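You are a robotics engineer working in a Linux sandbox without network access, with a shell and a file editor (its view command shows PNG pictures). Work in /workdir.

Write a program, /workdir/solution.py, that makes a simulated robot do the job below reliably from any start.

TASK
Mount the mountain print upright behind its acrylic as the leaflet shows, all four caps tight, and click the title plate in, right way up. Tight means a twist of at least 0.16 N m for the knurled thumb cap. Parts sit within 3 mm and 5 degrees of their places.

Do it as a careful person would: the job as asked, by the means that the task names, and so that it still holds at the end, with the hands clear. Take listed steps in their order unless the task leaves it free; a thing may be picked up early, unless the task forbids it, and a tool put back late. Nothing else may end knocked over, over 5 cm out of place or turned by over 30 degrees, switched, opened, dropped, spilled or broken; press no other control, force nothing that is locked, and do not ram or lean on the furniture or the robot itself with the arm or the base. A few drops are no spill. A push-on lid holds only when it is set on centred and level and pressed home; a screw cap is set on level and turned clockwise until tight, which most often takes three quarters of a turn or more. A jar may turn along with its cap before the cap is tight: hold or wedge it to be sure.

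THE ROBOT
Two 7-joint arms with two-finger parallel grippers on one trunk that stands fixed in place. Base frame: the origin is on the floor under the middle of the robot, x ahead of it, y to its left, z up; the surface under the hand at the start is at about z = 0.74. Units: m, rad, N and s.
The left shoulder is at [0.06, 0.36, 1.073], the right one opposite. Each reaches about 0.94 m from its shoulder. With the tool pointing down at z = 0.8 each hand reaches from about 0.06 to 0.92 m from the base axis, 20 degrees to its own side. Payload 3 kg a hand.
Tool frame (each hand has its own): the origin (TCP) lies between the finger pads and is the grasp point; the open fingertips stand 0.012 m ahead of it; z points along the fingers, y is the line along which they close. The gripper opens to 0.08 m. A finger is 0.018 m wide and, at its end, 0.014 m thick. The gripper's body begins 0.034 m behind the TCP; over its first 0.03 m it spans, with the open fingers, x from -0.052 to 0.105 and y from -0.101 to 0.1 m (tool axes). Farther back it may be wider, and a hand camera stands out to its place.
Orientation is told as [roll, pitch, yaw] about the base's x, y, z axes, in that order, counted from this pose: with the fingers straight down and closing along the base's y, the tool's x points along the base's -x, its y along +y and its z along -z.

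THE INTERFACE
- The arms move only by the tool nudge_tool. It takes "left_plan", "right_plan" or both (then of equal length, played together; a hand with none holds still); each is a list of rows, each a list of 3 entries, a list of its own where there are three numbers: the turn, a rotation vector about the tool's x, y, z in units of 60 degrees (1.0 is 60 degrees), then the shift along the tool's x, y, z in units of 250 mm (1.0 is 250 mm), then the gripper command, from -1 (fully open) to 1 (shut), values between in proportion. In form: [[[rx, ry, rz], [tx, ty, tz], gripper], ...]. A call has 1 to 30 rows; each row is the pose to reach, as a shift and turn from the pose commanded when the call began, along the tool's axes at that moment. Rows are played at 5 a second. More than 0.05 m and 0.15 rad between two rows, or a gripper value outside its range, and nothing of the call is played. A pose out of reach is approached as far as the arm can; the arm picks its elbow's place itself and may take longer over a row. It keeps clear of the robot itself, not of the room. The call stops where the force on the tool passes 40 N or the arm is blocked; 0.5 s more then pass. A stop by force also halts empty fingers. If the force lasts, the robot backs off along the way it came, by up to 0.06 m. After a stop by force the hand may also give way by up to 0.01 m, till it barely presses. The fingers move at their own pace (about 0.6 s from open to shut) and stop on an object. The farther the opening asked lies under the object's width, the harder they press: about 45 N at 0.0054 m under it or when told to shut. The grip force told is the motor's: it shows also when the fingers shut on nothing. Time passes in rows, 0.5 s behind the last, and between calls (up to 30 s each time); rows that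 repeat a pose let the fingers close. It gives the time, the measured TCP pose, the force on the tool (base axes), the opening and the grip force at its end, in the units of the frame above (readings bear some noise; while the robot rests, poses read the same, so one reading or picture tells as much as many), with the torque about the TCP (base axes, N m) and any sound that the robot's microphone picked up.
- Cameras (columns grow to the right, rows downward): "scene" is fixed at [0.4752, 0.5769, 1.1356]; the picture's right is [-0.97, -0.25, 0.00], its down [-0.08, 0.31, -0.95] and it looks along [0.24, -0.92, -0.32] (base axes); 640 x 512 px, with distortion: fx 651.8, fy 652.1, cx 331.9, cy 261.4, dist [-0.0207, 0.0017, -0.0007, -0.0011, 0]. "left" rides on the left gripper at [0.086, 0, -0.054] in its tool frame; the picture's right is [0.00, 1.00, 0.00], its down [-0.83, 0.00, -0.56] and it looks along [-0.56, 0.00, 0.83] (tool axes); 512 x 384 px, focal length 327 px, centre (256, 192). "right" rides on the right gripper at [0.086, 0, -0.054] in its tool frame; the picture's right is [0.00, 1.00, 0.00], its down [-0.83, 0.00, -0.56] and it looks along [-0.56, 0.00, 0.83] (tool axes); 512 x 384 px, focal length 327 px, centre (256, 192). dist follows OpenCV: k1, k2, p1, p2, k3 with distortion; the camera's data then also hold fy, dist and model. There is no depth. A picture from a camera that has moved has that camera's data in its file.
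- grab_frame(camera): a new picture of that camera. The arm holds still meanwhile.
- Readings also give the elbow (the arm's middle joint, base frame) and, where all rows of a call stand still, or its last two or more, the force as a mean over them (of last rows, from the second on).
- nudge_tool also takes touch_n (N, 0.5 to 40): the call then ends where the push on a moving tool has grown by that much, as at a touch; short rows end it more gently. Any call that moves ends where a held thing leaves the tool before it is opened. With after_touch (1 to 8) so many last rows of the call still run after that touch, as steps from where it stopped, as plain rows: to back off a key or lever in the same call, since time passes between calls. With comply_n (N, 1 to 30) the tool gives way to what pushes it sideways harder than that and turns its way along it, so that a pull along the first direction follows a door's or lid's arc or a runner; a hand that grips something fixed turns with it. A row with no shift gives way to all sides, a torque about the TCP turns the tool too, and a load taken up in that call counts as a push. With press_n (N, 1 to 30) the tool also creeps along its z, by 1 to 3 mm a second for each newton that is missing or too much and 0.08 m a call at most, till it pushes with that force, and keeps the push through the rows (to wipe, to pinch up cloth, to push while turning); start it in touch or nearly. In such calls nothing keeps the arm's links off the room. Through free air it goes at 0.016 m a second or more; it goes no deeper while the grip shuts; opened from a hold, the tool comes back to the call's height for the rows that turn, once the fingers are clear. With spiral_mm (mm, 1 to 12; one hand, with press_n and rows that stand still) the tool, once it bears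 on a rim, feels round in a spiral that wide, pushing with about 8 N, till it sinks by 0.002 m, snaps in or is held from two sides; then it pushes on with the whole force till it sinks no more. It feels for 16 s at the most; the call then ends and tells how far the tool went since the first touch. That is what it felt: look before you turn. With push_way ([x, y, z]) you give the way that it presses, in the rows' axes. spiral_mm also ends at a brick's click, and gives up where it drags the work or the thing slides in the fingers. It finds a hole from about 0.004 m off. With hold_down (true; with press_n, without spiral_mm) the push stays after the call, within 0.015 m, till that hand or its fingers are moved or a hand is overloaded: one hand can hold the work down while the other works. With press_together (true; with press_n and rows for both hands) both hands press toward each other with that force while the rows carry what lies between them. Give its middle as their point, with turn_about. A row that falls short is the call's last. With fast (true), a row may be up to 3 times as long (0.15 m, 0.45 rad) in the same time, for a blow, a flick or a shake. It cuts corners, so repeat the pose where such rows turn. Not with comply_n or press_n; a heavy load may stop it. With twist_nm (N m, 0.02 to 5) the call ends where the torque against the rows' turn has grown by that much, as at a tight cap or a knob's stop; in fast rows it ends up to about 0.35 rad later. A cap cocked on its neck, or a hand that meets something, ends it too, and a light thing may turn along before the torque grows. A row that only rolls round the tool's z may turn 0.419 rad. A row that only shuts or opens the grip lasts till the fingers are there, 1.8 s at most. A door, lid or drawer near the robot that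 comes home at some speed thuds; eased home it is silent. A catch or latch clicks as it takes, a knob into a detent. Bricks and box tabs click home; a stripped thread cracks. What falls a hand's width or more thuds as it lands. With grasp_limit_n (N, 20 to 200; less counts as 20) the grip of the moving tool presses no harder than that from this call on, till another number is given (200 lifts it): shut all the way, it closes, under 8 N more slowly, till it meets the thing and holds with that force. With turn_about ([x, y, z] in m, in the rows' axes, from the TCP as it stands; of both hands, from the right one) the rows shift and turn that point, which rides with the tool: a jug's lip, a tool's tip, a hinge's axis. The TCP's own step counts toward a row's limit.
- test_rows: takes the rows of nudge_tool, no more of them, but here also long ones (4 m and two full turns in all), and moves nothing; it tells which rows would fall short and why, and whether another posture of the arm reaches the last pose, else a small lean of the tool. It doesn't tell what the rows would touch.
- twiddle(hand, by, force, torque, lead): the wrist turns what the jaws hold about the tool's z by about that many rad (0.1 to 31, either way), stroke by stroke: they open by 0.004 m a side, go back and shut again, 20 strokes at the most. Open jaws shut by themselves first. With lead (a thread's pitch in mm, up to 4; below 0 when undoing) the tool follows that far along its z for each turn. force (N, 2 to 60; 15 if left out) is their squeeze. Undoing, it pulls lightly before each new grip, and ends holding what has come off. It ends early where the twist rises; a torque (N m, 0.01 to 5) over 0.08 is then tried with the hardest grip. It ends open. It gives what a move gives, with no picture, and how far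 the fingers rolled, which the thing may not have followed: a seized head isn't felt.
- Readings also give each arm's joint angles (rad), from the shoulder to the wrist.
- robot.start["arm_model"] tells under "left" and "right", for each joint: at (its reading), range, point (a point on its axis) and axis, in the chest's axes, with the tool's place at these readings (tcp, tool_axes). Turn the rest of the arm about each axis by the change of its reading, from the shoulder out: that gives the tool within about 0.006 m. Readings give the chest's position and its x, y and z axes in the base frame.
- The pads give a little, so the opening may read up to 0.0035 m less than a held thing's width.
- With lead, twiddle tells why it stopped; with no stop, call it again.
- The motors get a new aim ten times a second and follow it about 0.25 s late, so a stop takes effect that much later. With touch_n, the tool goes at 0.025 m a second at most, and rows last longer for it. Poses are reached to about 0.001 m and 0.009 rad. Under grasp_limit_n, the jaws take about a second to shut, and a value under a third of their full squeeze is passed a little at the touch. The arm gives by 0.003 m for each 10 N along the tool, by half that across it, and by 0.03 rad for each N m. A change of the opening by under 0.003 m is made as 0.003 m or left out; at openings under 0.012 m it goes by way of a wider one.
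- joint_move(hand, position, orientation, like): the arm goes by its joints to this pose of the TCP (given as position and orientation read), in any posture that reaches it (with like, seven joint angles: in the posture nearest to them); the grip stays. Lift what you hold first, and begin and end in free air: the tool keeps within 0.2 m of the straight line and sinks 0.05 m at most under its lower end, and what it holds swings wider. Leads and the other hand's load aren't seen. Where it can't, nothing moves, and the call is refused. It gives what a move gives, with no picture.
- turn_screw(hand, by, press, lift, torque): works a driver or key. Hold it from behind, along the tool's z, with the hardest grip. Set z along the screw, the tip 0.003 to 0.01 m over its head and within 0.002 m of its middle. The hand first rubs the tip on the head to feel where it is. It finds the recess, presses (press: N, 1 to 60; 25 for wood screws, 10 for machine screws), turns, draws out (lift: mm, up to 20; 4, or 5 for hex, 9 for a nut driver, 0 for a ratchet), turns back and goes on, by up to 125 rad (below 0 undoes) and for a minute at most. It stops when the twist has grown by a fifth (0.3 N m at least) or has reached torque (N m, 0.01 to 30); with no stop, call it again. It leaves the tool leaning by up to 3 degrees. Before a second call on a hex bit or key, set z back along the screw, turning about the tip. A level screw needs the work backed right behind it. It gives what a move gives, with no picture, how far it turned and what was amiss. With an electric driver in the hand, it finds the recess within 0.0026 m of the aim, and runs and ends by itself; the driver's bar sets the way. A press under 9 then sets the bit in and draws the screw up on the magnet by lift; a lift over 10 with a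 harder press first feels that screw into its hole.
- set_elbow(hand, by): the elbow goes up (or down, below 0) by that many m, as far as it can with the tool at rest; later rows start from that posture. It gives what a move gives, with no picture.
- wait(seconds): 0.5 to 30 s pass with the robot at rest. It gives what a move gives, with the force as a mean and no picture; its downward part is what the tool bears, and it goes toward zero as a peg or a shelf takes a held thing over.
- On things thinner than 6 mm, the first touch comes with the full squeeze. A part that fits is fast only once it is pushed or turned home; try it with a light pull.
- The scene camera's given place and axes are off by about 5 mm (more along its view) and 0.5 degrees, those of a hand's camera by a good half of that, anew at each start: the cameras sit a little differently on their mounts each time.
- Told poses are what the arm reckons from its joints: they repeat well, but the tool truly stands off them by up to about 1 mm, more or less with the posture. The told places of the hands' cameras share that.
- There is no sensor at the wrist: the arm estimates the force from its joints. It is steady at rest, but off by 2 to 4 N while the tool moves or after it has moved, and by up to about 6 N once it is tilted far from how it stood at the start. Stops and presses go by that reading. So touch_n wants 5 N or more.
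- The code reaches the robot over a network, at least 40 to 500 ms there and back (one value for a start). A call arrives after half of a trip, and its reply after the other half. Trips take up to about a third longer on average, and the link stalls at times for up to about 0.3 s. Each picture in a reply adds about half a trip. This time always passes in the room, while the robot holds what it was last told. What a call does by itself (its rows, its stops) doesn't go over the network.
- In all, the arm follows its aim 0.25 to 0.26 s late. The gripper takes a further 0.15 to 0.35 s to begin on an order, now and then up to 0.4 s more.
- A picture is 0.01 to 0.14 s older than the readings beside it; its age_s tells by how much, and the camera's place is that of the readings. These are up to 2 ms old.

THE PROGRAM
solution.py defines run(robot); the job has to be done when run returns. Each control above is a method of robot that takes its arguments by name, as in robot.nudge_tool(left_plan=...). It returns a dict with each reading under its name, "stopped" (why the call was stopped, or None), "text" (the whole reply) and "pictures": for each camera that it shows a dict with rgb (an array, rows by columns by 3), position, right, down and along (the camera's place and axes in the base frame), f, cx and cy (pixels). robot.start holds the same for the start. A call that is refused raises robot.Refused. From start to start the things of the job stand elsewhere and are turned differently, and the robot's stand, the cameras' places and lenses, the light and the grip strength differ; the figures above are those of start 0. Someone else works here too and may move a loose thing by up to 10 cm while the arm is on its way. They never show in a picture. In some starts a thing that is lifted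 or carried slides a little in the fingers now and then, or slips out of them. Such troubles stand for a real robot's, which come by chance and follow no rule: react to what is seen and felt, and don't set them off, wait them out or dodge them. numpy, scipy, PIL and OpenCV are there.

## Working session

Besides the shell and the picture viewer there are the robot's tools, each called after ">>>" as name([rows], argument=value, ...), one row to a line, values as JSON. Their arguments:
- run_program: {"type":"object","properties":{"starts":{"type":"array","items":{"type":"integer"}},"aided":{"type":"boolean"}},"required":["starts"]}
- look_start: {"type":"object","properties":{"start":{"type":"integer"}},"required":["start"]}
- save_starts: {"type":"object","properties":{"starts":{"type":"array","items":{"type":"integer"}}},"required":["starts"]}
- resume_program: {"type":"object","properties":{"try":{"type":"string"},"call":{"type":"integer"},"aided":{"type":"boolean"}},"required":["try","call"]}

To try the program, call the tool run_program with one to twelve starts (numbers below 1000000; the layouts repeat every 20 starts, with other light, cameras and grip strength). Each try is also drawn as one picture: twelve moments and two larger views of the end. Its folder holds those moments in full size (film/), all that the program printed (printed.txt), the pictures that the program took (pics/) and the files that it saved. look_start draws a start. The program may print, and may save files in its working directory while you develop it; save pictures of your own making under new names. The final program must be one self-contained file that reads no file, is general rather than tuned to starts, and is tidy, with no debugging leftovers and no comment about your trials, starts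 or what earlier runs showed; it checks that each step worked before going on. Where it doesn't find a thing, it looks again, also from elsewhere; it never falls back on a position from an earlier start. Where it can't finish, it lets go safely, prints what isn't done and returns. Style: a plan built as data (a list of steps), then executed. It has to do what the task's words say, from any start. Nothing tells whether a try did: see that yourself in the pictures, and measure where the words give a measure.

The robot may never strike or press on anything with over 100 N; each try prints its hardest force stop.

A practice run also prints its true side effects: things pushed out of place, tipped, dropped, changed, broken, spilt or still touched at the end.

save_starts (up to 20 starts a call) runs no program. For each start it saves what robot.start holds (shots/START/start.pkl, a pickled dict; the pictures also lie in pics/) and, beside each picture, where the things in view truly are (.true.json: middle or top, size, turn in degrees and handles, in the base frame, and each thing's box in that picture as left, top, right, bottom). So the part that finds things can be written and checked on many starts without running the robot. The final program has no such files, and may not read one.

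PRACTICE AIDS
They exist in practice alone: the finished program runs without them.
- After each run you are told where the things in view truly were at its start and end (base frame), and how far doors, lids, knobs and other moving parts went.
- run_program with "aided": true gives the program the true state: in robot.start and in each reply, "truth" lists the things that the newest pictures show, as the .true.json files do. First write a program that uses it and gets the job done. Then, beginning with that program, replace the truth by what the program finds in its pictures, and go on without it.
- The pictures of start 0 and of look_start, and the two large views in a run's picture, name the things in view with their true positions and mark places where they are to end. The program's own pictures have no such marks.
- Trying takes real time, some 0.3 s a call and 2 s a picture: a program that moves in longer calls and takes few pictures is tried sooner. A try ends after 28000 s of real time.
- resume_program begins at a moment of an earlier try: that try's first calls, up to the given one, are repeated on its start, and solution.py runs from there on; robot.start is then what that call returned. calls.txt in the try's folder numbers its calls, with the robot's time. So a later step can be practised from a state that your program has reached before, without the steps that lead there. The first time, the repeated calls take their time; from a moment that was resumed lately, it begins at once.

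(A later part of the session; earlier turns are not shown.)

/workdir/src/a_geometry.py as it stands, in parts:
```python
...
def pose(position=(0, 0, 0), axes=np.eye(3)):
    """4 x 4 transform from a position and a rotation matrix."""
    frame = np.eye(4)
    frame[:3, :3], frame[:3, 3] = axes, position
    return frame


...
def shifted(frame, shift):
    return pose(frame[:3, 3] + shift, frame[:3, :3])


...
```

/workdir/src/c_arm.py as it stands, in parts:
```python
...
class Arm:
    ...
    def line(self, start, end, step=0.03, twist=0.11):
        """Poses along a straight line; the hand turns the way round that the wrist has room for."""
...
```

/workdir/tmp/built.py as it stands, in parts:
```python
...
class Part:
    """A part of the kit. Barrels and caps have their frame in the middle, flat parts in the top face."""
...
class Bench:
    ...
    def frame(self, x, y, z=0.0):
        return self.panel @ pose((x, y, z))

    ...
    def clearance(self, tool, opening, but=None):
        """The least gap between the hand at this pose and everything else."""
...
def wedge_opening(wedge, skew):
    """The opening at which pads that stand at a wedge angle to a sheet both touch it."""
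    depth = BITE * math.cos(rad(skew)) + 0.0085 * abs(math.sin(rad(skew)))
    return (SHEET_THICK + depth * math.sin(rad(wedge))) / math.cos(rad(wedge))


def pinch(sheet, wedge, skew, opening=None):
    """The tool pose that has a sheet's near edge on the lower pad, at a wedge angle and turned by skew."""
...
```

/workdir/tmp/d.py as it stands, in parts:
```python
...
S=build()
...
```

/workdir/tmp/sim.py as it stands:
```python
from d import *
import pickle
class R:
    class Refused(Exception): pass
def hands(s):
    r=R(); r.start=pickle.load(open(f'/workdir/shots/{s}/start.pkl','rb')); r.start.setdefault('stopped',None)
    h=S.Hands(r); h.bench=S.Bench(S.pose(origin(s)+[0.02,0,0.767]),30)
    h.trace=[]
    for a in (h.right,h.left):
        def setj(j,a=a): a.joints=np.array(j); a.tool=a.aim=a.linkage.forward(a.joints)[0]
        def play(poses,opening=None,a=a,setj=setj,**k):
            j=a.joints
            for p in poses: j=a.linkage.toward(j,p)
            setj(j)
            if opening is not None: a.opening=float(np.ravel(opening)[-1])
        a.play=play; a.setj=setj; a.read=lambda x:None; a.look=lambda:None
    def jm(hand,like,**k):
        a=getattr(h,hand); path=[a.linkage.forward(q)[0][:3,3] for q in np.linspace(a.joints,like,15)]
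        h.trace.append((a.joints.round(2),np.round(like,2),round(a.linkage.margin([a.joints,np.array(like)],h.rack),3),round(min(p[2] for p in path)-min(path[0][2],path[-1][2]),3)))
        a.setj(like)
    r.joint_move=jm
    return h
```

```bash
cd /workdir; export PYTHONPATH=$PYTHONPATH:tmp; cat > tmp/t.py <<'EOF'
from sim import *
S.debug=lambda *a:None
h=hands(3); b=h.bench; a=h.right
b.loose=[S.Part('print',b.frame(.03,.29,S.REST_TOP+.003)),S.Part('acrylic',b.frame(.03,-.29,S.REST_TOP+.003)),S.Part('title',b.frame(-.155,0,0))]+[S.Part('cap',b.frame(-.13,-y,S.MAT+.0065)) for y in (.2,.26,.32,.38)]
for part in b.loose[:2]:
  for skew in (-25,25):
   for along in (0,0.02,-0.02):
    out=[]
    for wedge in range(56,73,2):
        g=S.pinch(part.frame@S.pose((0,along,0)),wedge,skew); op=S.wedge_opening(wedge,skew)+0.01
        out.append(min(b.clearance(t,op,part) for t in a.line(S.shifted(g,[-0.025,0,0]),g,0.008))*1000)
    print(part.kind,skew,along,np.round(out,1))
EOF
python tmp/t.py
```

```text
print -25 0 [-6.8 -3.3 -3.2 -3.  -2.4  1.2  4.7  5.5  6. ]
print -25 0.02 [-6.8 -3.3 -0.4  2.8  4.2  4.6  5.1  5.5  6. ]
print -25 -0.02 [-6.8 -3.3  0.2  3.8  4.2  4.6  5.1  5.5  6. ]
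print 25 0 [-6.8 -3.3 -3.2 -3.  -2.4  1.2  4.7  5.5  6. ]
print 25 0.02 [-6.8 -3.3  0.2  3.8  4.2  4.6  5.1  5.5  6. ]
print 25 -0.02 [-6.8 -3.3 -0.4  2.8  4.2  4.6  5.1  5.5  6. ]
acrylic -25 0 [-13.2 -13.3 -13.2 -11.2  -7.6  -4.   -0.3   3.3   6. ]
acrylic -25 0.02 [-10.8  -9.7  -7.5  -5.2  -1.5   0.2   3.4   5.5   6. ]
acrylic -25 -0.02 [-7.8 -5.7 -1.9 -1.3 -0.1  2.   3.1  5.4  6. ]
acrylic 25 0 [-13.2 -13.3 -13.2 -11.2  -7.6  -4.   -0.3   3.3   6. ]
acrylic 25 0.02 [-7.8 -5.7 -1.9 -1.3 -0.1  2.   3.1  5.4  6. ]
acrylic 25 -0.02 [-10.8  -9.7  -7.5  -5.2  -1.5   0.2   3.4   5.5   6. ]
```

```bash
cd /workdir && ls && wc -l src/*.py dev/*.py && cat mk.sh && cat src/a_geometry.py src/b_camera.py
```

```text
dev
mk.sh
p.sh
pics
runs
shots
solution.py
src
start0
tmp
   127 src/a_geometry.py
   229 src/b_camera.py
   278 src/c_arm.py
    83 src/d_shapes.py
   112 src/e_search.py
   137 src/f_bench.py
   175 src/g_finders.py
   230 src/h_hands.py
   208 src/i_parts.py
   171 src/j_studs.py
   162 src/k_sheets.py
   101 src/l_title.py
    63 src/m_plan.py
    41 dev/base0.py
    59 dev/base1.py
    31 dev/c1.py
    25 dev/c2.py
    40 dev/c3.py
    32 dev/c4.py
    45 dev/dbg.py
    22 dev/e1.py
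    44 dev/e2.py
    23 dev/e3.py
    33 dev/e4.py
    23 dev/e5.py
    28 dev/e6.py
     0 dev/full.py
    10 dev/quick.py
     8 dev/r1.py
    14 dev/r2.py
    30 dev/s1.py
    40 dev/s2.py
    22 dev/s3.py
    13 dev/s4.py
    17 dev/s5.py
     6 dev/t1.py
     6 dev/t2.py
    25 dev/t3.py
  2713 total
#!/bin/bash
cat /workdir/src/*.py /workdir/dev/dbg.py /workdir/dev/quick.py /workdir/dev/$1.py > /workdir/solution.py
"""Assemble the stand-off frame: barrels, print, acrylic, caps, title plate."""
import heapq
import math

import cv2
import numpy as np
from scipy.spatial.transform import Rotation

# ---------------------------------------------------------------------------
# Sizes of the kit (m). The panel's frame has its origin in the middle of the
# top face, x toward the top of the picture and y to the picture's left.
# ---------------------------------------------------------------------------
PANEL_HALF = (0.110, 0.115)
PANEL_THICK = 0.018
STUDS = ((0.080, 0.080), (0.080, -0.080), (-0.040, 0.080), (-0.040, -0.080))
STUD_RADIUS, STUD_HEIGHT = 0.003, 0.034
TITLE_HOLES = ((-0.085, 0.025), (-0.085, -0.025))
TITLE_HOLE_RADIUS = 0.0025
MAT, TABLE = -PANEL_THICK, -PANEL_THICK - 0.009
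BOARD_MIDDLE, BOARD_HALF = (-0.020, 0.0), (0.165, 0.430)
SHEET_HALF, SHEET_THICK = (0.075, 0.095), 0.003
SHEET_HOLE_RADIUS = 0.0038
SHEET_SEAT = (0.020, 0.0)
RESTS, REST_HALF, REST_TOP = (0.030, 0.290), 0.040, MAT + 0.025
BARREL_RADIUS, BARREL_HEIGHT, BORE_RADIUS = 0.009, 0.020, 0.0033
CAP_RADIUS, CAP_HEIGHT = 0.0125, 0.013
TITLE_HALF, TITLE_HEIGHT, TITLE_PINS = (0.011, 0.036), 0.0099, 0.007
TITLE_SEAT = (-0.085, 0.0)
LABEL_HALF, LABEL_RISE = (0.008, 0.033), 0.0007
STACK_TOP = BARREL_HEIGHT + 2 * SHEET_THICK
SHEETS = ("print", "acrylic")

UP = np.array([0.0, 0.0, 1.0])
FINGERS_DOWN = np.diag([-1.0, 1.0, -1.0])
FINGER_TIP = 0.012
FULL_OPENING = 0.080
rad = math.radians


class Trouble(Exception):
    """A step cannot be finished."""


class Mishap(Trouble):
    """A part has slipped or is not where it was seen; the step can be begun again."""


class NoRoom(Trouble):
    """The hand cannot get at a place."""


def unit(vector):
    vector = np.asarray(vector, float)
    return vector / np.linalg.norm(vector)


def turn(vector):
    """Rotation matrix of a rotation vector."""
    return cv2.Rodrigues(np.asarray(vector, float))[0]


def turn_vector(matrix):
    return Rotation.from_matrix(matrix).as_rotvec()


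def about_x(degrees):
    return turn([rad(degrees), 0, 0])


def about_y(degrees):
    return turn([0, rad(degrees), 0])


def about_z(degrees):
    return turn([0, 0, rad(degrees)])


def pose(position=(0, 0, 0), axes=np.eye(3)):
    """4 x 4 transform from a position and a rotation matrix."""
    frame = np.eye(4)
    frame[:3, :3], frame[:3, 3] = axes, position
    return frame


def inverse(frame):
    return pose(-frame[:3, :3].T @ frame[:3, 3], frame[:3, :3].T)


def apply(frame, points):
    return np.asarray(points, float) @ frame[:3, :3].T + frame[:3, 3]


def shifted(frame, shift):
    return pose(frame[:3, 3] + shift, frame[:3, :3])


def varied(frame, change):
    """The frame moved by change[:3] and turned by change[3:], both along its own axes."""
    return frame @ pose(change[:3], turn(change[3:]))


def distance(one, other):
    return float(np.linalg.norm(one[:3, 3] - other[:3, 3]))


def angle_between(one, other):
    """Degrees between two directions."""
    return math.degrees(math.acos(np.clip(unit(one) @ unit(other), -1, 1)))


def heading(frame):
    """Degrees by which the frame's x axis is turned about the vertical."""
    return math.degrees(math.atan2(frame[1, 0], frame[0, 0]))


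def wrapped(degrees):
    return (degrees + 180) % 360 - 180


def swing(start, end):
    """The smallest rotation that takes one direction to another."""
    axis = np.cross(start, end)
    if np.linalg.norm(axis) < 1e-9:
        return np.eye(3)
    return turn(unit(axis) * rad(angle_between(start, end)))


# ---------------------------------------------------------------------------
# Pictures, and fitting the outlines of known shapes to them
# ---------------------------------------------------------------------------
CAMERA_IN_TOOL = pose([0.086, 0, -0.054],
                      np.array([[0, 1, 0], [-0.8269, 0, -0.5624], [-0.5624, 0, 0.8269]]).T)
LIGHT = (0.33, 0.34, 0.33)
WOOD = (1.0, -1.0, 0.0)
NOT_WOOD = (-0.7, 0.0, 0.7)
GOLD = (0.5, 0.5, -0.3)
ANY_COLOUR = (0.0, 0.0, 0.0)


class Mount:
    """How a hand camera truly sits, relative to where it is said to sit."""

    def __init__(self):
        self.error = np.eye(4)


class View:
    """One picture of a hand camera."""

    def __init__(self, picture, mount, opening):
        axes = np.array([picture["right"], picture["down"], picture["along"]], float).T
        self.told = pose(picture["position"], Rotation.from_matrix(axes).as_matrix())
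        self.mount = mount
        self.focal = picture["f"]
        self.centre = np.array([picture["cx"], picture["cy"]]) - 0.5
        self.rgb = np.asarray(picture["rgb"], np.float32)[:, :, :3]
        self.smooth = cv2.GaussianBlur(self.rgb, (0, 0), 0.7)
        self.free = self._free_of_fingers(opening)

    @property
    def camera(self):
        return self.told @ self.mount.error

    @property
    def tool(self):
        return self.told @ inverse(CAMERA_IN_TOOL)

    def _free_of_fingers(self, opening):
        free = np.zeros(self.rgb.shape[:2], np.uint8)
        free[2:-2, 2:-2] = 1
        to_camera = inverse(CAMERA_IN_TOOL @ self.mount.error)
        sections = ((0.0125, 0, 0.0145), (-0.007, 0, 0.0185), (-0.034, -0.001, 0.028))
        for side in (-1, 1):
            for pair in (sections[:2], sections[1:]):
                corners = [(x, side * (opening / 2 + y), z) for z, *ys in pair for y in ys for x in (-0.0095, 0.0095)]
                hull = cv2.convexHull(np.rint(self.pixels(apply(to_camera, corners))).astype(np.int32))
                cv2.fillConvexPoly(free, hull, 0)
                cv2.polylines(free, [hull], True, 0, 7)
        return free

    def pixels(self, in_camera):
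        depth = np.maximum(in_camera[..., 2:], 1e-3)
        return in_camera[..., :2] / depth * self.focal + self.centre

    def project(self, points):
        return self.pixels(apply(inverse(self.camera), points))

    def on_plane(self, pixel, point, normal=UP):
        """Where the ray through a pixel meets a plane."""
        ray = self.camera[:3, :3] @ np.append((np.asarray(pixel) - self.centre) / self.focal, 1.0)
        eye = self.camera[:3, 3]
        return eye + ray * ((point - eye) @ normal) / (ray @ normal)

    def sample(self, pixels, image=None, method=cv2.INTER_LINEAR):
        """Values of the picture at an array of pixel places with two leading axes."""
        places = np.clip(pixels, -1e4, 1e4).astype(np.float32)
        return cv2.remap(self.smooth if image is None else image, places[..., 0], places[..., 1], method)

    def shows(self, pixels):
        """Which pixel places are in the picture and not behind a finger."""
        column, row = np.rint(np.clip(pixels, -1, 1e4)).astype(int).reshape(-1, 2).T
        height, width = self.free.shape
        seen = self.free[np.clip(row, 0, height - 1), np.clip(column, 0, width - 1)] > 0
        return seen.reshape(pixels.shape[:-1])

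    def flatten(self, frame, xs, ys, image=None):
        """The picture laid onto a grid in the frame's x-y plane, and which cells it shows."""
        grid = np.stack(np.broadcast_arrays(xs[:, None], ys[None, :], 0.0), -1)
        pixels = self.project(apply(frame, grid))
        return self.sample(pixels, image), self.shows(pixels)


def edge_points(points, outward, colour, along):
    """Rows of an outline: point, outward direction, edge direction, colour mix that is higher inside."""
    points = np.asarray(points, float)
    return np.hstack([points] + [np.broadcast_to(np.asarray(v, float), points.shape) for v in (outward, along, colour)])


def segment(start, end, outward, colour, count):
    start, end = np.asarray(start, float), np.asarray(end, float)
    return edge_points(np.linspace(start, end, count), outward, colour, unit(end - start))


def ring(middle, radius, colour, count):
    """A level circle."""
    angles = np.linspace(0, 2 * math.pi, count, endpoint=False)
    outward = np.c_[np.cos(angles), np.sin(angles), np.zeros(count)]
    return edge_points(np.asarray(middle) + radius * outward, outward, colour, np.cross(UP, outward))


def rectangle(half, height, colour, spacing, trim=0.0):
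    """The four sides of a level rectangle, without the last `trim` at the corners."""
    sides = []
    for axis in (0, 1):
        for sign in (-1, 1):
            outward, along = np.eye(3)[axis] * sign, np.eye(3)[1 - axis]
            middle, reach = outward * half[axis] + UP * height, half[1 - axis] - trim
            count = int(2 * reach / spacing) + 2
            sides.append(segment(middle - along * reach, middle + along * reach, outward, colour, count))
    return np.vstack(sides)


def flanks(middle, radius, low, high, eye, colour, count):
    """The two straight silhouette lines of an upright cylinder."""
    toward = np.append(eye[:2] - middle, 0.0)
    across = np.cross(UP, unit(toward))
    lean = min(radius / np.linalg.norm(toward), 0.99)
    lines = []
    for sign in (-1, 1):
        outward = sign * across * math.sqrt(1 - lean ** 2) + unit(toward) * lean
        foot = np.append(middle, 0.0) + outward * radius
        lines.append(segment(foot + UP * low, foot + UP * high, outward, colour, count))
    return np.vstack(lines)


def facing(outline, eye):
    """How squarely the wall under each outline point faces the eye (below 0: turned away)."""
    sight = eye - outline[:, :3]
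    return np.sum(sight * outline[:, 3:6], axis=1) / np.linalg.norm(sight, axis=1)


def behind(points, eye, frame, half):
    """Which points are hidden from the eye by a flat rectangle in the frame's x-y plane."""
    points, eye = apply(inverse(frame), points), apply(inverse(frame), eye)
    crosses = points[:, 2] * eye[2] < 0
    share = points[:, 2:] / np.where(crosses, points[:, 2] - eye[2], 1.0)[:, None]
    return crosses & np.all(np.abs(points + (eye - points) * share)[:, :2] < half, axis=1)


def edge_normals(view, to_camera, outline):
    """Pixel places of outline points, and the outward normals there."""
    pixels = view.pixels(apply(to_camera, outline[:, :3]))
    along = view.pixels(apply(to_camera, outline[:, :3] + 1e-4 * outline[:, 6:9])) - pixels
    outward = view.pixels(apply(to_camera, outline[:, :3] + 1e-4 * outline[:, 3:6])) - pixels
    normals = np.c_[-along[:, 1], along[:, 0]] / (np.linalg.norm(along, axis=1, keepdims=True) + 1e-12)
    return pixels, normals * np.where(np.sum(normals * outward, axis=1) < 0, -1, 1)[:, None]


def edge_steps(view, pixels, normals, colours, offsets):
    """Strength of the expected colour step at several offsets along each normal."""
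    places = pixels[:, None] + normals[:, None] * offsets[None, :, None]
    half_step = 0.5 * normals[:, None]
    step = view.sample(places - half_step, method=cv2.INTER_CUBIC) - view.sample(places + half_step, method=cv2.INTER_CUBIC)
    signed = np.einsum("nkc,nc->nk", step, colours)
    unsigned = np.linalg.norm(step, axis=2) / math.sqrt(3)
    return np.where(np.any(colours != 0, axis=1)[:, None], signed, unsigned) * view.shows(places)


class Match:
    """Edges found in one view near an outline that is laid into it."""

    def __init__(self, view, to_camera, outline, reach, least=2.0):
        self.view = view
        pixels, normals = edge_normals(view, to_camera, outline)
        seen = view.shows(pixels) & (apply(to_camera, outline[:, :3])[:, 2] > 0.02)
        self.expected = int(seen.sum())
        self.points, self.normals, self.found = np.zeros((0, 3)), np.zeros((0, 2)), np.zeros((0, 2))
        self.weights = np.zeros(0)
        if not self.expected:
            return
        outline, pixels, normals = outline[seen], pixels[seen], normals[seen]
        offsets = np.arange(-reach - 0.5, reach + 0.51, 0.5)
        steps = edge_steps(view, pixels, normals, outline[:, 9:], offsets)
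        before, here, after = steps[:, :-2], steps[:, 1:-1], steps[:, 2:]
        peaks = np.where((here >= before) & (here > after) & (here > least), here, 0.0)
        best = np.argmax(np.sqrt(peaks) * np.exp(-0.5 * (offsets[1:-1] / reach) ** 2), axis=1)
        pick = np.arange(len(best)), best
        bend = np.minimum(before[pick] - 2 * here[pick] + after[pick], -1e-6)
        offset = offsets[1:-1][best] + 0.25 * (before[pick] - after[pick]) / bend
        good = peaks[pick] > 0
        self.points, self.normals = outline[good, :3], normals[good]
        self.found = (pixels + normals * offset[:, None])[good]
        self.weights = np.minimum(1.0, peaks[pick][good] / (4 * least))

    def misses(self, to_camera):
        """Pixels by which the outline is off the found edges."""
        return np.sum((self.view.pixels(apply(to_camera, self.points)) - self.found) * self.normals, axis=1)


def solve(views, placed, spread, outline_of, reaches, least=2.0):
    """Adjust parameters, each with a prior spread, until an outline lies on the edges of all views.

    placed(parameters, index) gives the shape's frame in that view's camera frame.
    Returns the parameters and, per view, the share of the outline that lies on an edge.
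    """
    spread = np.asarray(spread, float)
    values, free = np.zeros(len(spread)), np.flatnonzero(spread)

    def misses(trial):
        return np.concatenate([match.misses(placed(trial, i)) for i, match in enumerate(matches)])

    for reach in reaches:
        frames = [placed(values, i) for i in range(len(views))]
        matches = [Match(view, frame, outline_of(inverse(frame)[:3, 3]), reach, least) for view, frame in zip(views, frames)]
        trust = np.concatenate([match.weights for match in matches])
        error = misses(values)
        slope = np.array([(misses(values + 1e-6 * np.eye(len(values))[k]) - error) / 1e-6 for k in free]).T
        slope = slope.reshape(len(error), len(free))
        change = np.zeros(len(free))
        for scale in (reach, reach / 2, reach / 4, reach / 5, reach / 5):
            weight = trust / (1 + ((error + slope @ change) / scale) ** 2) ** 2 / 0.5 ** 2
            normal = slope.T @ (slope * weight[:, None]) + np.diag(spread[free] ** -2.0)
            change = -np.linalg.solve(normal, slope.T @ (weight * error) + values[free] / spread[free] ** 2)
        values[free] += change
    shares = [np.sum(match.weights * (np.abs(match.misses(placed(values, i))) < 0.8)) / max(match.expected, 8)
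              for i, match in enumerate(matches)]
    return values, shares


def fit(views, frame, spread, outline_of, reaches=(6, 3, 2, 2), least=2.0):
    """Refine a shape's frame; spread tells how far it may shift and turn along its own axes."""
    to_cameras = [inverse(view.camera) for view in views]
    change, shares = solve(views, lambda values, i: to_cameras[i] @ varied(frame, values), spread, outline_of, reaches, least)
    return varied(frame, change), float(np.mean(shares))
```

```bash
cd /workdir && cat src/c_arm.py src/d_shapes.py
```

```text
# ---------------------------------------------------------------------------
# The arms
# ---------------------------------------------------------------------------
SHOULDER = np.array([0.06, 0.36, 1.073])
WRIST_BACK, WRIST_ASIDE, WRIST_REACH = 0.207, 0.088, 0.719
WRIST_MIDDLE, WRIST_ROOM = 45, 150
ARM_RADIUS, ELBOW_ROOM = 0.075, 0.08
SHUT = 0.0


def hand_axes(yaw, lean=0.0):
    """Fingers down, turned by yaw, then leant about the closing line (above 0: the camera rises)."""
    return about_z(yaw) @ about_y(lean) @ FINGERS_DOWN


def camera_pose(eye, target):
    """The tool pose that puts the hand camera at eye, looking at target with a level horizon."""
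    along = unit(np.asarray(target) - eye)
    right = unit(np.cross(UP, along))
    return pose(eye, np.c_[right, np.cross(along, right), along]) @ inverse(CAMERA_IN_TOOL)


def looking_at(target, axes, span):
    """The tool pose with these axes whose camera has the target in mid-picture, span away."""
    return pose(target - axes @ apply(CAMERA_IN_TOOL, [0, 0, span]), axes)


class Linkage:
    """An arm's joints, for choosing among the postures that reach a pose."""

    def __init__(self, model, chest):
        self.rest, self.limits = np.array(model["at"]), np.array(model["range"])
        self.easy = np.array([0, 0.3, 0, 2.0, 0, 0.85, self.limits[6].mean()])
        self.points = np.array(model["point"]) + chest
        self.axes = np.array([unit(axis) for axis in model["axis"]])
        self.tool = pose(np.array(model["tcp"]) + chest, np.array(model["tool_axes"]).T)

    def forward(self, joints):
        """The tool's pose, and a point on each joint's axis with its direction."""
        frame, points, axes = np.eye(4), [], []
        for point, axis, angle in zip(self.points, self.axes, joints - self.rest):
            points.append(apply(frame, point))
            axes.append(frame[:3, :3] @ axis)
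            turned = turn(axis * angle)
            frame = frame @ pose(point - turned @ point, turned)
        return frame @ self.tool, np.array(points), np.array(axes)

    def slopes(self, joints):
        tool, points, axes = self.forward(joints)
        return tool, np.vstack([np.cross(axes, tool[:3, 3] - points).T, 0.3 * axes.T])

    def toward(self, joints, target):
        """The nearby joint angles that reach a pose, or come closest to it."""
        for _ in range(4):
            tool, slopes = self.slopes(joints)
            error = np.r_[(target - tool)[:3, 3], 0.3 * turn_vector(target[:3, :3] @ tool[:3, :3].T)]
            joints = joints + slopes.T @ np.linalg.solve(slopes @ slopes.T + 2e-4 * np.eye(6), error)
        return joints

    def swings(self, joints, target):
        """Postures for the same pose, with the elbow swung to either side."""
        postures = [joints]
        for side in (-1, 1):
            here, way = joints, side * np.linalg.svd(self.slopes(joints)[1])[2][-1]
            for _ in range(20):
                idle = np.linalg.svd(self.slopes(here)[1])[2][-1]
                way = idle * np.sign(idle @ way)
                here = self.toward(here + 0.12 * way, target)
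                postures.append(here)
        return postures

    def spare(self, joints):
        """The least angle that is left before a joint's limit."""
        return float(np.min(np.minimum(joints - self.limits[:, 0], self.limits[:, 1] - joints)))

    def elbow_room(self, joints, corner):
        """The gap between the arm and a rack that stands behind and to the right of a corner."""
        _, points, axes = self.forward(joints)
        spine = np.vstack([np.linspace(points[1], points[2], 8), points[3] + np.outer((-0.06, 0, 0.06), axes[3])])
        return float(np.linalg.norm(np.maximum(spine[:, :2] - corner[:2], 0), axis=1).min()) - ARM_RADIUS

    def margin(self, postures, corner):
        """The least elbow room while the joints turn evenly from posture to posture, less any deep sag of the hand."""
        path = [joints for pair in zip(postures, postures[1:]) for joints in np.linspace(*pair, 9)]
        heights = [self.forward(joints)[0][2, 3] for joints in path]
        sag = min(heights[0], heights[-1]) - min(heights)
        return min([ELBOW_ROOM / 2] + [self.elbow_room(joints, corner) for joints in path]) - max(0.0, sag - 0.015)


class Arm:
    """One arm with its gripper and hand camera."""

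    def __init__(self, robot, side):
        self.robot, self.side = robot, side
        self.mirror = 1 if side == "right" else -1
        self.shoulder = SHOULDER * [1, -self.mirror, 1]
        self.mount = Mount()
        self.linkage = Linkage(robot.start["arm_model"][side], np.array(robot.start["chest position"]))
        self.read(robot.start)
        self.asked = min(self.opening, FULL_OPENING)

    def read(self, reply):
        def reading(name):
            return np.array(reply[f"{self.side}_{name}"], float)

        axes = Rotation.from_euler("xyz", reading("orientation")).as_matrix() @ FINGERS_DOWN
        self.tool = self.aim = pose(reading("position"), axes)
        self.opening = float(reading("gripper_width"))
        self.force, self.moment = reading("force"), reading("moment")
        self.joints = reading("joint angles")
        self.heard = reply.get("heard") or ""
        if "left the tool" in (reply["stopped"] or ""):
            raise Mishap("a part slipped out of the fingers")
        return reply["stopped"]

    def bearing(self, point):
        """Degrees at which a point lies, seen from the shoulder."""
        x, y = (point - self.shoulder)[:2]
        return math.degrees(math.atan2(y, x))

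    def stretch(self, tool):
        """How far the wrist has to be from the shoulder for this pose."""
        flange = tool[:3, 3] - WRIST_BACK * tool[:3, 2] - self.shoulder
        along = flange @ tool[:3, 2]
        return math.hypot(np.linalg.norm(flange - along * tool[:3, 2]) - WRIST_ASIDE, along)

    def winding(self, tool):
        """The hand's lean as a rotation vector, and its yaw counted from the middle of the wrist's range."""
        lean = swing(-UP, tool[:3, 2])
        yaw = heading(lean.T @ tool[:3, :3] @ FINGERS_DOWN)
        return turn_vector(lean), wrapped(yaw - self.bearing(tool[:3, 3]) - self.mirror * WRIST_MIDDLE)

    def within_range(self, tool):
        return self.stretch(tool) < WRIST_REACH and abs(self.winding(tool)[1]) < WRIST_ROOM

    def line(self, start, end, step=0.03, twist=0.11):
        """Poses along a straight line; the hand turns the way round that the wrist has room for."""
        ends = []
        for tool in (start, end):
            lean, wound = self.winding(tool)
            ends.append(np.r_[tool[:3, 3], lean, rad(wound + self.bearing(tool[:3, 3]) + self.mirror * WRIST_MIDDLE)])
        change = ends[1] - ends[0]
        if np.linalg.norm(turn_vector(start[:3, :3].T @ end[:3, :3])) < 0.3:
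            change[6] = rad(wrapped(math.degrees(change[6])))
        count = max(1, math.ceil(np.linalg.norm(change[:3]) / step), math.ceil(np.linalg.norm(change[3:]) / twist))
        states = [ends[0] + change * k / count for k in range(1, count + 1)]
        return [pose(s[:3], turn(s[3:6]) @ turn(UP * s[6]) @ FINGERS_DOWN) for s in states]

    def route(self, waypoints, step=0.03, twist=0.11):
        """Poses from where the tool stands through all waypoints."""
        return [tool for start, end in zip([self.tool] + waypoints, waypoints) for tool in self.line(start, end, step, twist)]

    def _plan(self, poses, openings=None):
        back = inverse(self.aim)
        grips = np.clip(1 - 2 * np.broadcast_to(self.asked if openings is None else openings, len(poses)) / FULL_OPENING, -1, 1)
        rows = [[(turn_vector((back @ tool)[:3, :3]) / rad(60)).tolist(), ((back @ tool)[:3, 3] / 0.25).tolist(), float(grip)]
                for tool, grip in zip(poses, grips)]
        return {f"{self.side}_plan": rows}

    def play(self, poses, opening=None, **options):
        """Run through poses, counted from the last aim, with one opening or one for each.

        Returns why the arm stopped, or None.
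        """
        openings = np.broadcast_to(self.asked if opening is None else opening, len(poses))
        self.asked = float(openings[-1])
        for first in range(0, len(poses), 30):
            part = poses[first:first + 30]
            stopped = self.read(self.robot.nudge_tool(**self._plan(part, openings[first:first + 30]), **options))
            if stopped:
                return stopped
            if "press_n" not in options and "comply_n" not in options:
                self.aim = part[-1]
        return None

    def move(self, *waypoints, opening=None, step=0.03, twist=0.11, **options):
        """Go from where the tool is measured to stand. Returns why the arm stopped, or None."""
        self.aim = self.tool
        poses = self.route(list(waypoints), step, twist)
        return self.play(poses + poses[-1:], opening, **options)

    def go(self, *waypoints, opening=None, step=0.03, twist=0.11):
        """Move through free air; after a stop, go on slowly toward the last waypoints."""
        waypoints = list(waypoints)
        for _ in range(3):
            start = self.tool
            stopped = self.move(*waypoints, opening=opening, step=step, twist=twist)
            if not stopped:
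                return
            detours = [distance(a, self.tool) + distance(self.tool, b) - distance(a, b)
                       for a, b in zip([start] + waypoints, waypoints)]
            waypoints, step, twist = waypoints[int(np.argmin(detours)):], step / 2, twist / 2
        raise Trouble(f"the {self.side} arm was stopped: {stopped}")

    def joints_after(self, joints, target):
        """Joint angles after a straight move from a posture to a pose."""
        for tool in self.line(self.linkage.forward(joints)[0], target, 0.06, 0.2):
            joints = self.linkage.toward(joints, tool)
        return joints

    def posture(self, target, corner):
        """Joint angles for a pose, with the elbow high but well clear of the rack at a corner."""
        linkage = self.linkage

        def price(angles):
            return (30 * max(0.0, ELBOW_ROOM - linkage.elbow_room(angles, corner)) + 3 * max(0.0, 0.3 - linkage.spare(angles))
                    + 0.1 * angles[2] ** 2 - 3 * linkage.forward(angles)[1][3, 2])

        return min(linkage.swings(self.joints_after(linkage.easy, target), target), key=price)

    def reaches(self, above, target, corner):
        """Whether the joints allow a pose, and the straight way from there to another."""
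        joints = self.posture(above, corner)
        for tool in [above] + self.line(above, target):
            joints = self.linkage.toward(joints, tool)
            if self.linkage.spare(joints) < 0.08 or distance(self.linkage.forward(joints)[0], tool) > 0.001:
                return False
        return self.linkage.elbow_room(joints, corner) > ELBOW_ROOM / 2

    def follows(self, waypoints, corner):
        """Whether the arm can go through waypoints as it stands, without swinging its elbow first."""
        joints, least = self.joints, min(ELBOW_ROOM / 2, self.linkage.elbow_room(self.joints, corner) - 0.005)
        for tool in self.route(waypoints):
            joints = self.linkage.toward(joints, tool)
            if self.linkage.spare(joints) < 0.05 or self.linkage.elbow_room(joints, corner) < least:
                return False
        return True

    def swing_to(self, target, corner):
        """Go to a pose in free air by the joints, with the elbow clear on the way and at the end."""
        def margin(stages):
            return self.linkage.margin([self.joints] + [joints for _, joints in stages], corner)

        stages = [(target, self.posture(target, corner))]
        if margin(stages) < ELBOW_ROOM / 2:
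            stops = [(tool, joints) for tool in (self.tool, target)
                     for joints in self.linkage.swings(self.joints_after(self.joints, tool), tool)[::2]]
            stages = max([stages] + [[stop] + stages for stop in stops if self.linkage.spare(stop[1]) > 0.1], key=margin)
            debug('DETOUR', len(stages), margin(stages))
        for tool, joints in stages:
            orientation = Rotation.from_matrix(tool[:3, :3] @ FINGERS_DOWN).as_euler("xyz")
            try:
                stopped = self.read(self.robot.joint_move(hand=self.side, position=tool[:3, 3].tolist(),
                                                          orientation=orientation.tolist(), like=joints.tolist()))
            except self.robot.Refused as refusal:
                debug('REFUSED', refusal)
                stopped = self.move(tool)
            if stopped:
                raise Mishap(f"the {self.side} arm was stopped on its way")

    def settle(self, target, tolerance=0.0003):
        """Take out the small error that a move leaves."""
        for _ in range(3):
            error = inverse(self.tool) @ target
            if np.linalg.norm(error[:3, 3]) < tolerance and np.linalg.norm(turn_vector(error[:3, :3])) < 10 * tolerance:
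                return
            self.move(target)

    def grip(self, opening, **options):
        """Move only the fingers."""
        self.play([self.aim] * 3, opening, **options)

    def twiddle(self, angle, pitch):
        """Roll the held part about the tool's z, stroke by stroke, following a thread. Returns the angle that is left."""
        reply = self.robot.twiddle(hand=self.side, by=angle, force=15, lead=math.copysign(1000 * pitch, angle))
        stopped = self.read(reply)
        self.asked = self.opening
        debug('   twiddle', round(angle, 1), reply.get('fingers rolled'), reply.get('strokes'), round(self.winding(self.tool)[1]), (stopped or '')[:60])
        return 0.0 if stopped else angle - reply["fingers rolled"]

    def holds(self, width):
        return -0.0045 < self.opening - width < 0.002

    def look(self):
        picture = self.robot.grab_frame(camera=self.side)["pictures"][self.side]
        return View(picture, self.mount, self.opening)


# ---------------------------------------------------------------------------
# Outlines of the parts, each in its own frame and as seen from an eye
# ---------------------------------------------------------------------------
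DARK = tuple(-share for share in LIGHT)


def wood_outline(eye):
    """The panel's edges that stand against the mat, and the title's holes."""
    top = rectangle(PANEL_HALF, 0, WOOD, 0.006, trim=0.03)
    return np.vstack([top[facing(top, eye) < -0.03]] + [ring((*hole, 0), TITLE_HOLE_RADIUS, DARK, 12) for hole in TITLE_HOLES])


def panel_outline(eye):
    studs = [flanks(np.array(stud), 0.95 * STUD_RADIUS, 0.005, 0.029, eye, NOT_WOOD, 6) for stud in STUDS]
    return np.vstack([wood_outline(eye)] + studs)


def covered_panel_outline(eye):
    """What the sheets leave to be seen of the panel."""
    outline = wood_outline(eye)
    cover = pose((*SHEET_SEAT, STACK_TOP))
    return outline[~behind(outline[:, :3], eye, cover, np.add(SHEET_HALF, 0.004))]


def tube_outline(eye, radius, length, bore, with_wall):
    """A cylinder about the z axis: the end that faces the eye, its bore, and the wall's silhouette."""
    end = UP * math.copysign(length / 2, eye[2])
    face_on = (abs(eye[2]) - length / 2) / np.linalg.norm(eye)
    rim = ring(end, radius, ANY_COLOUR if with_wall else LIGHT, 24)
    parts = [rim if face_on > 0.15 else rim[facing(rim, eye) > 0]]
    if bore and face_on > 0.35:
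        parts.append(ring(end, bore, DARK, 14))
    if with_wall and face_on < 0.95:
        far_rim = ring(-end, radius, ANY_COLOUR, 24)
        parts.append(far_rim[facing(far_rim, eye) > 0.1])
        parts.append(flanks(np.zeros(2), radius, -0.4 * length, 0.4 * length, eye, ANY_COLOUR, 6))
    return np.vstack(parts)


def barrel_top_outline(eye):
    return tube_outline(eye, BARREL_RADIUS, BARREL_HEIGHT, BORE_RADIUS, False)


def barrel_outline(eye):
    return tube_outline(eye, BARREL_RADIUS, BARREL_HEIGHT, BORE_RADIUS, True)


def cap_top_outline(eye):
    return tube_outline(eye, CAP_RADIUS, CAP_HEIGHT, 0, False)


def cap_outline(eye):
    return tube_outline(eye, CAP_RADIUS, CAP_HEIGHT, 0, True)


def sheet_outline(eye):
    """The edges of a sheet that stand against the background, and its holes."""
    top = rectangle(SHEET_HALF, 0, ANY_COLOUR, 0.008, trim=0.006)
    top[facing(top, eye) > 0, 2] = -SHEET_THICK
    holes = [ring((x - SHEET_SEAT[0], y, -SHEET_THICK / 2), 0.9 * SHEET_HOLE_RADIUS, ANY_COLOUR, 8) for x, y in STUDS]
    return np.vstack([top] + holes)


def held_cap_outline(eye):
    return ring(UP * CAP_HEIGHT / 2, CAP_RADIUS, ANY_COLOUR, 32)


def label_outline(eye):
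    return rectangle(LABEL_HALF, 0, GOLD, 0.002, trim=0.002)


def seated_barrel_outline(eye):
    return ring(UP * BARREL_HEIGHT / 2, BARREL_RADIUS, NOT_WOOD, 32)


def stud_outline(eye):
    """A bare stud against the panel; the frame lies at its foot."""
    foot = ring(np.zeros(3), STUD_RADIUS, NOT_WOOD, 24)
    tip = ring(UP * (STUD_HEIGHT - 0.0004), STUD_RADIUS - 0.0004, NOT_WOOD, 24)
    sides = flanks(np.zeros(2), STUD_RADIUS, 0.003, STUD_HEIGHT - 0.003, eye, NOT_WOOD, 10)
    return np.vstack([foot[facing(foot, eye) > 0.2], tip[facing(tip, eye) < -0.2], sides])
```

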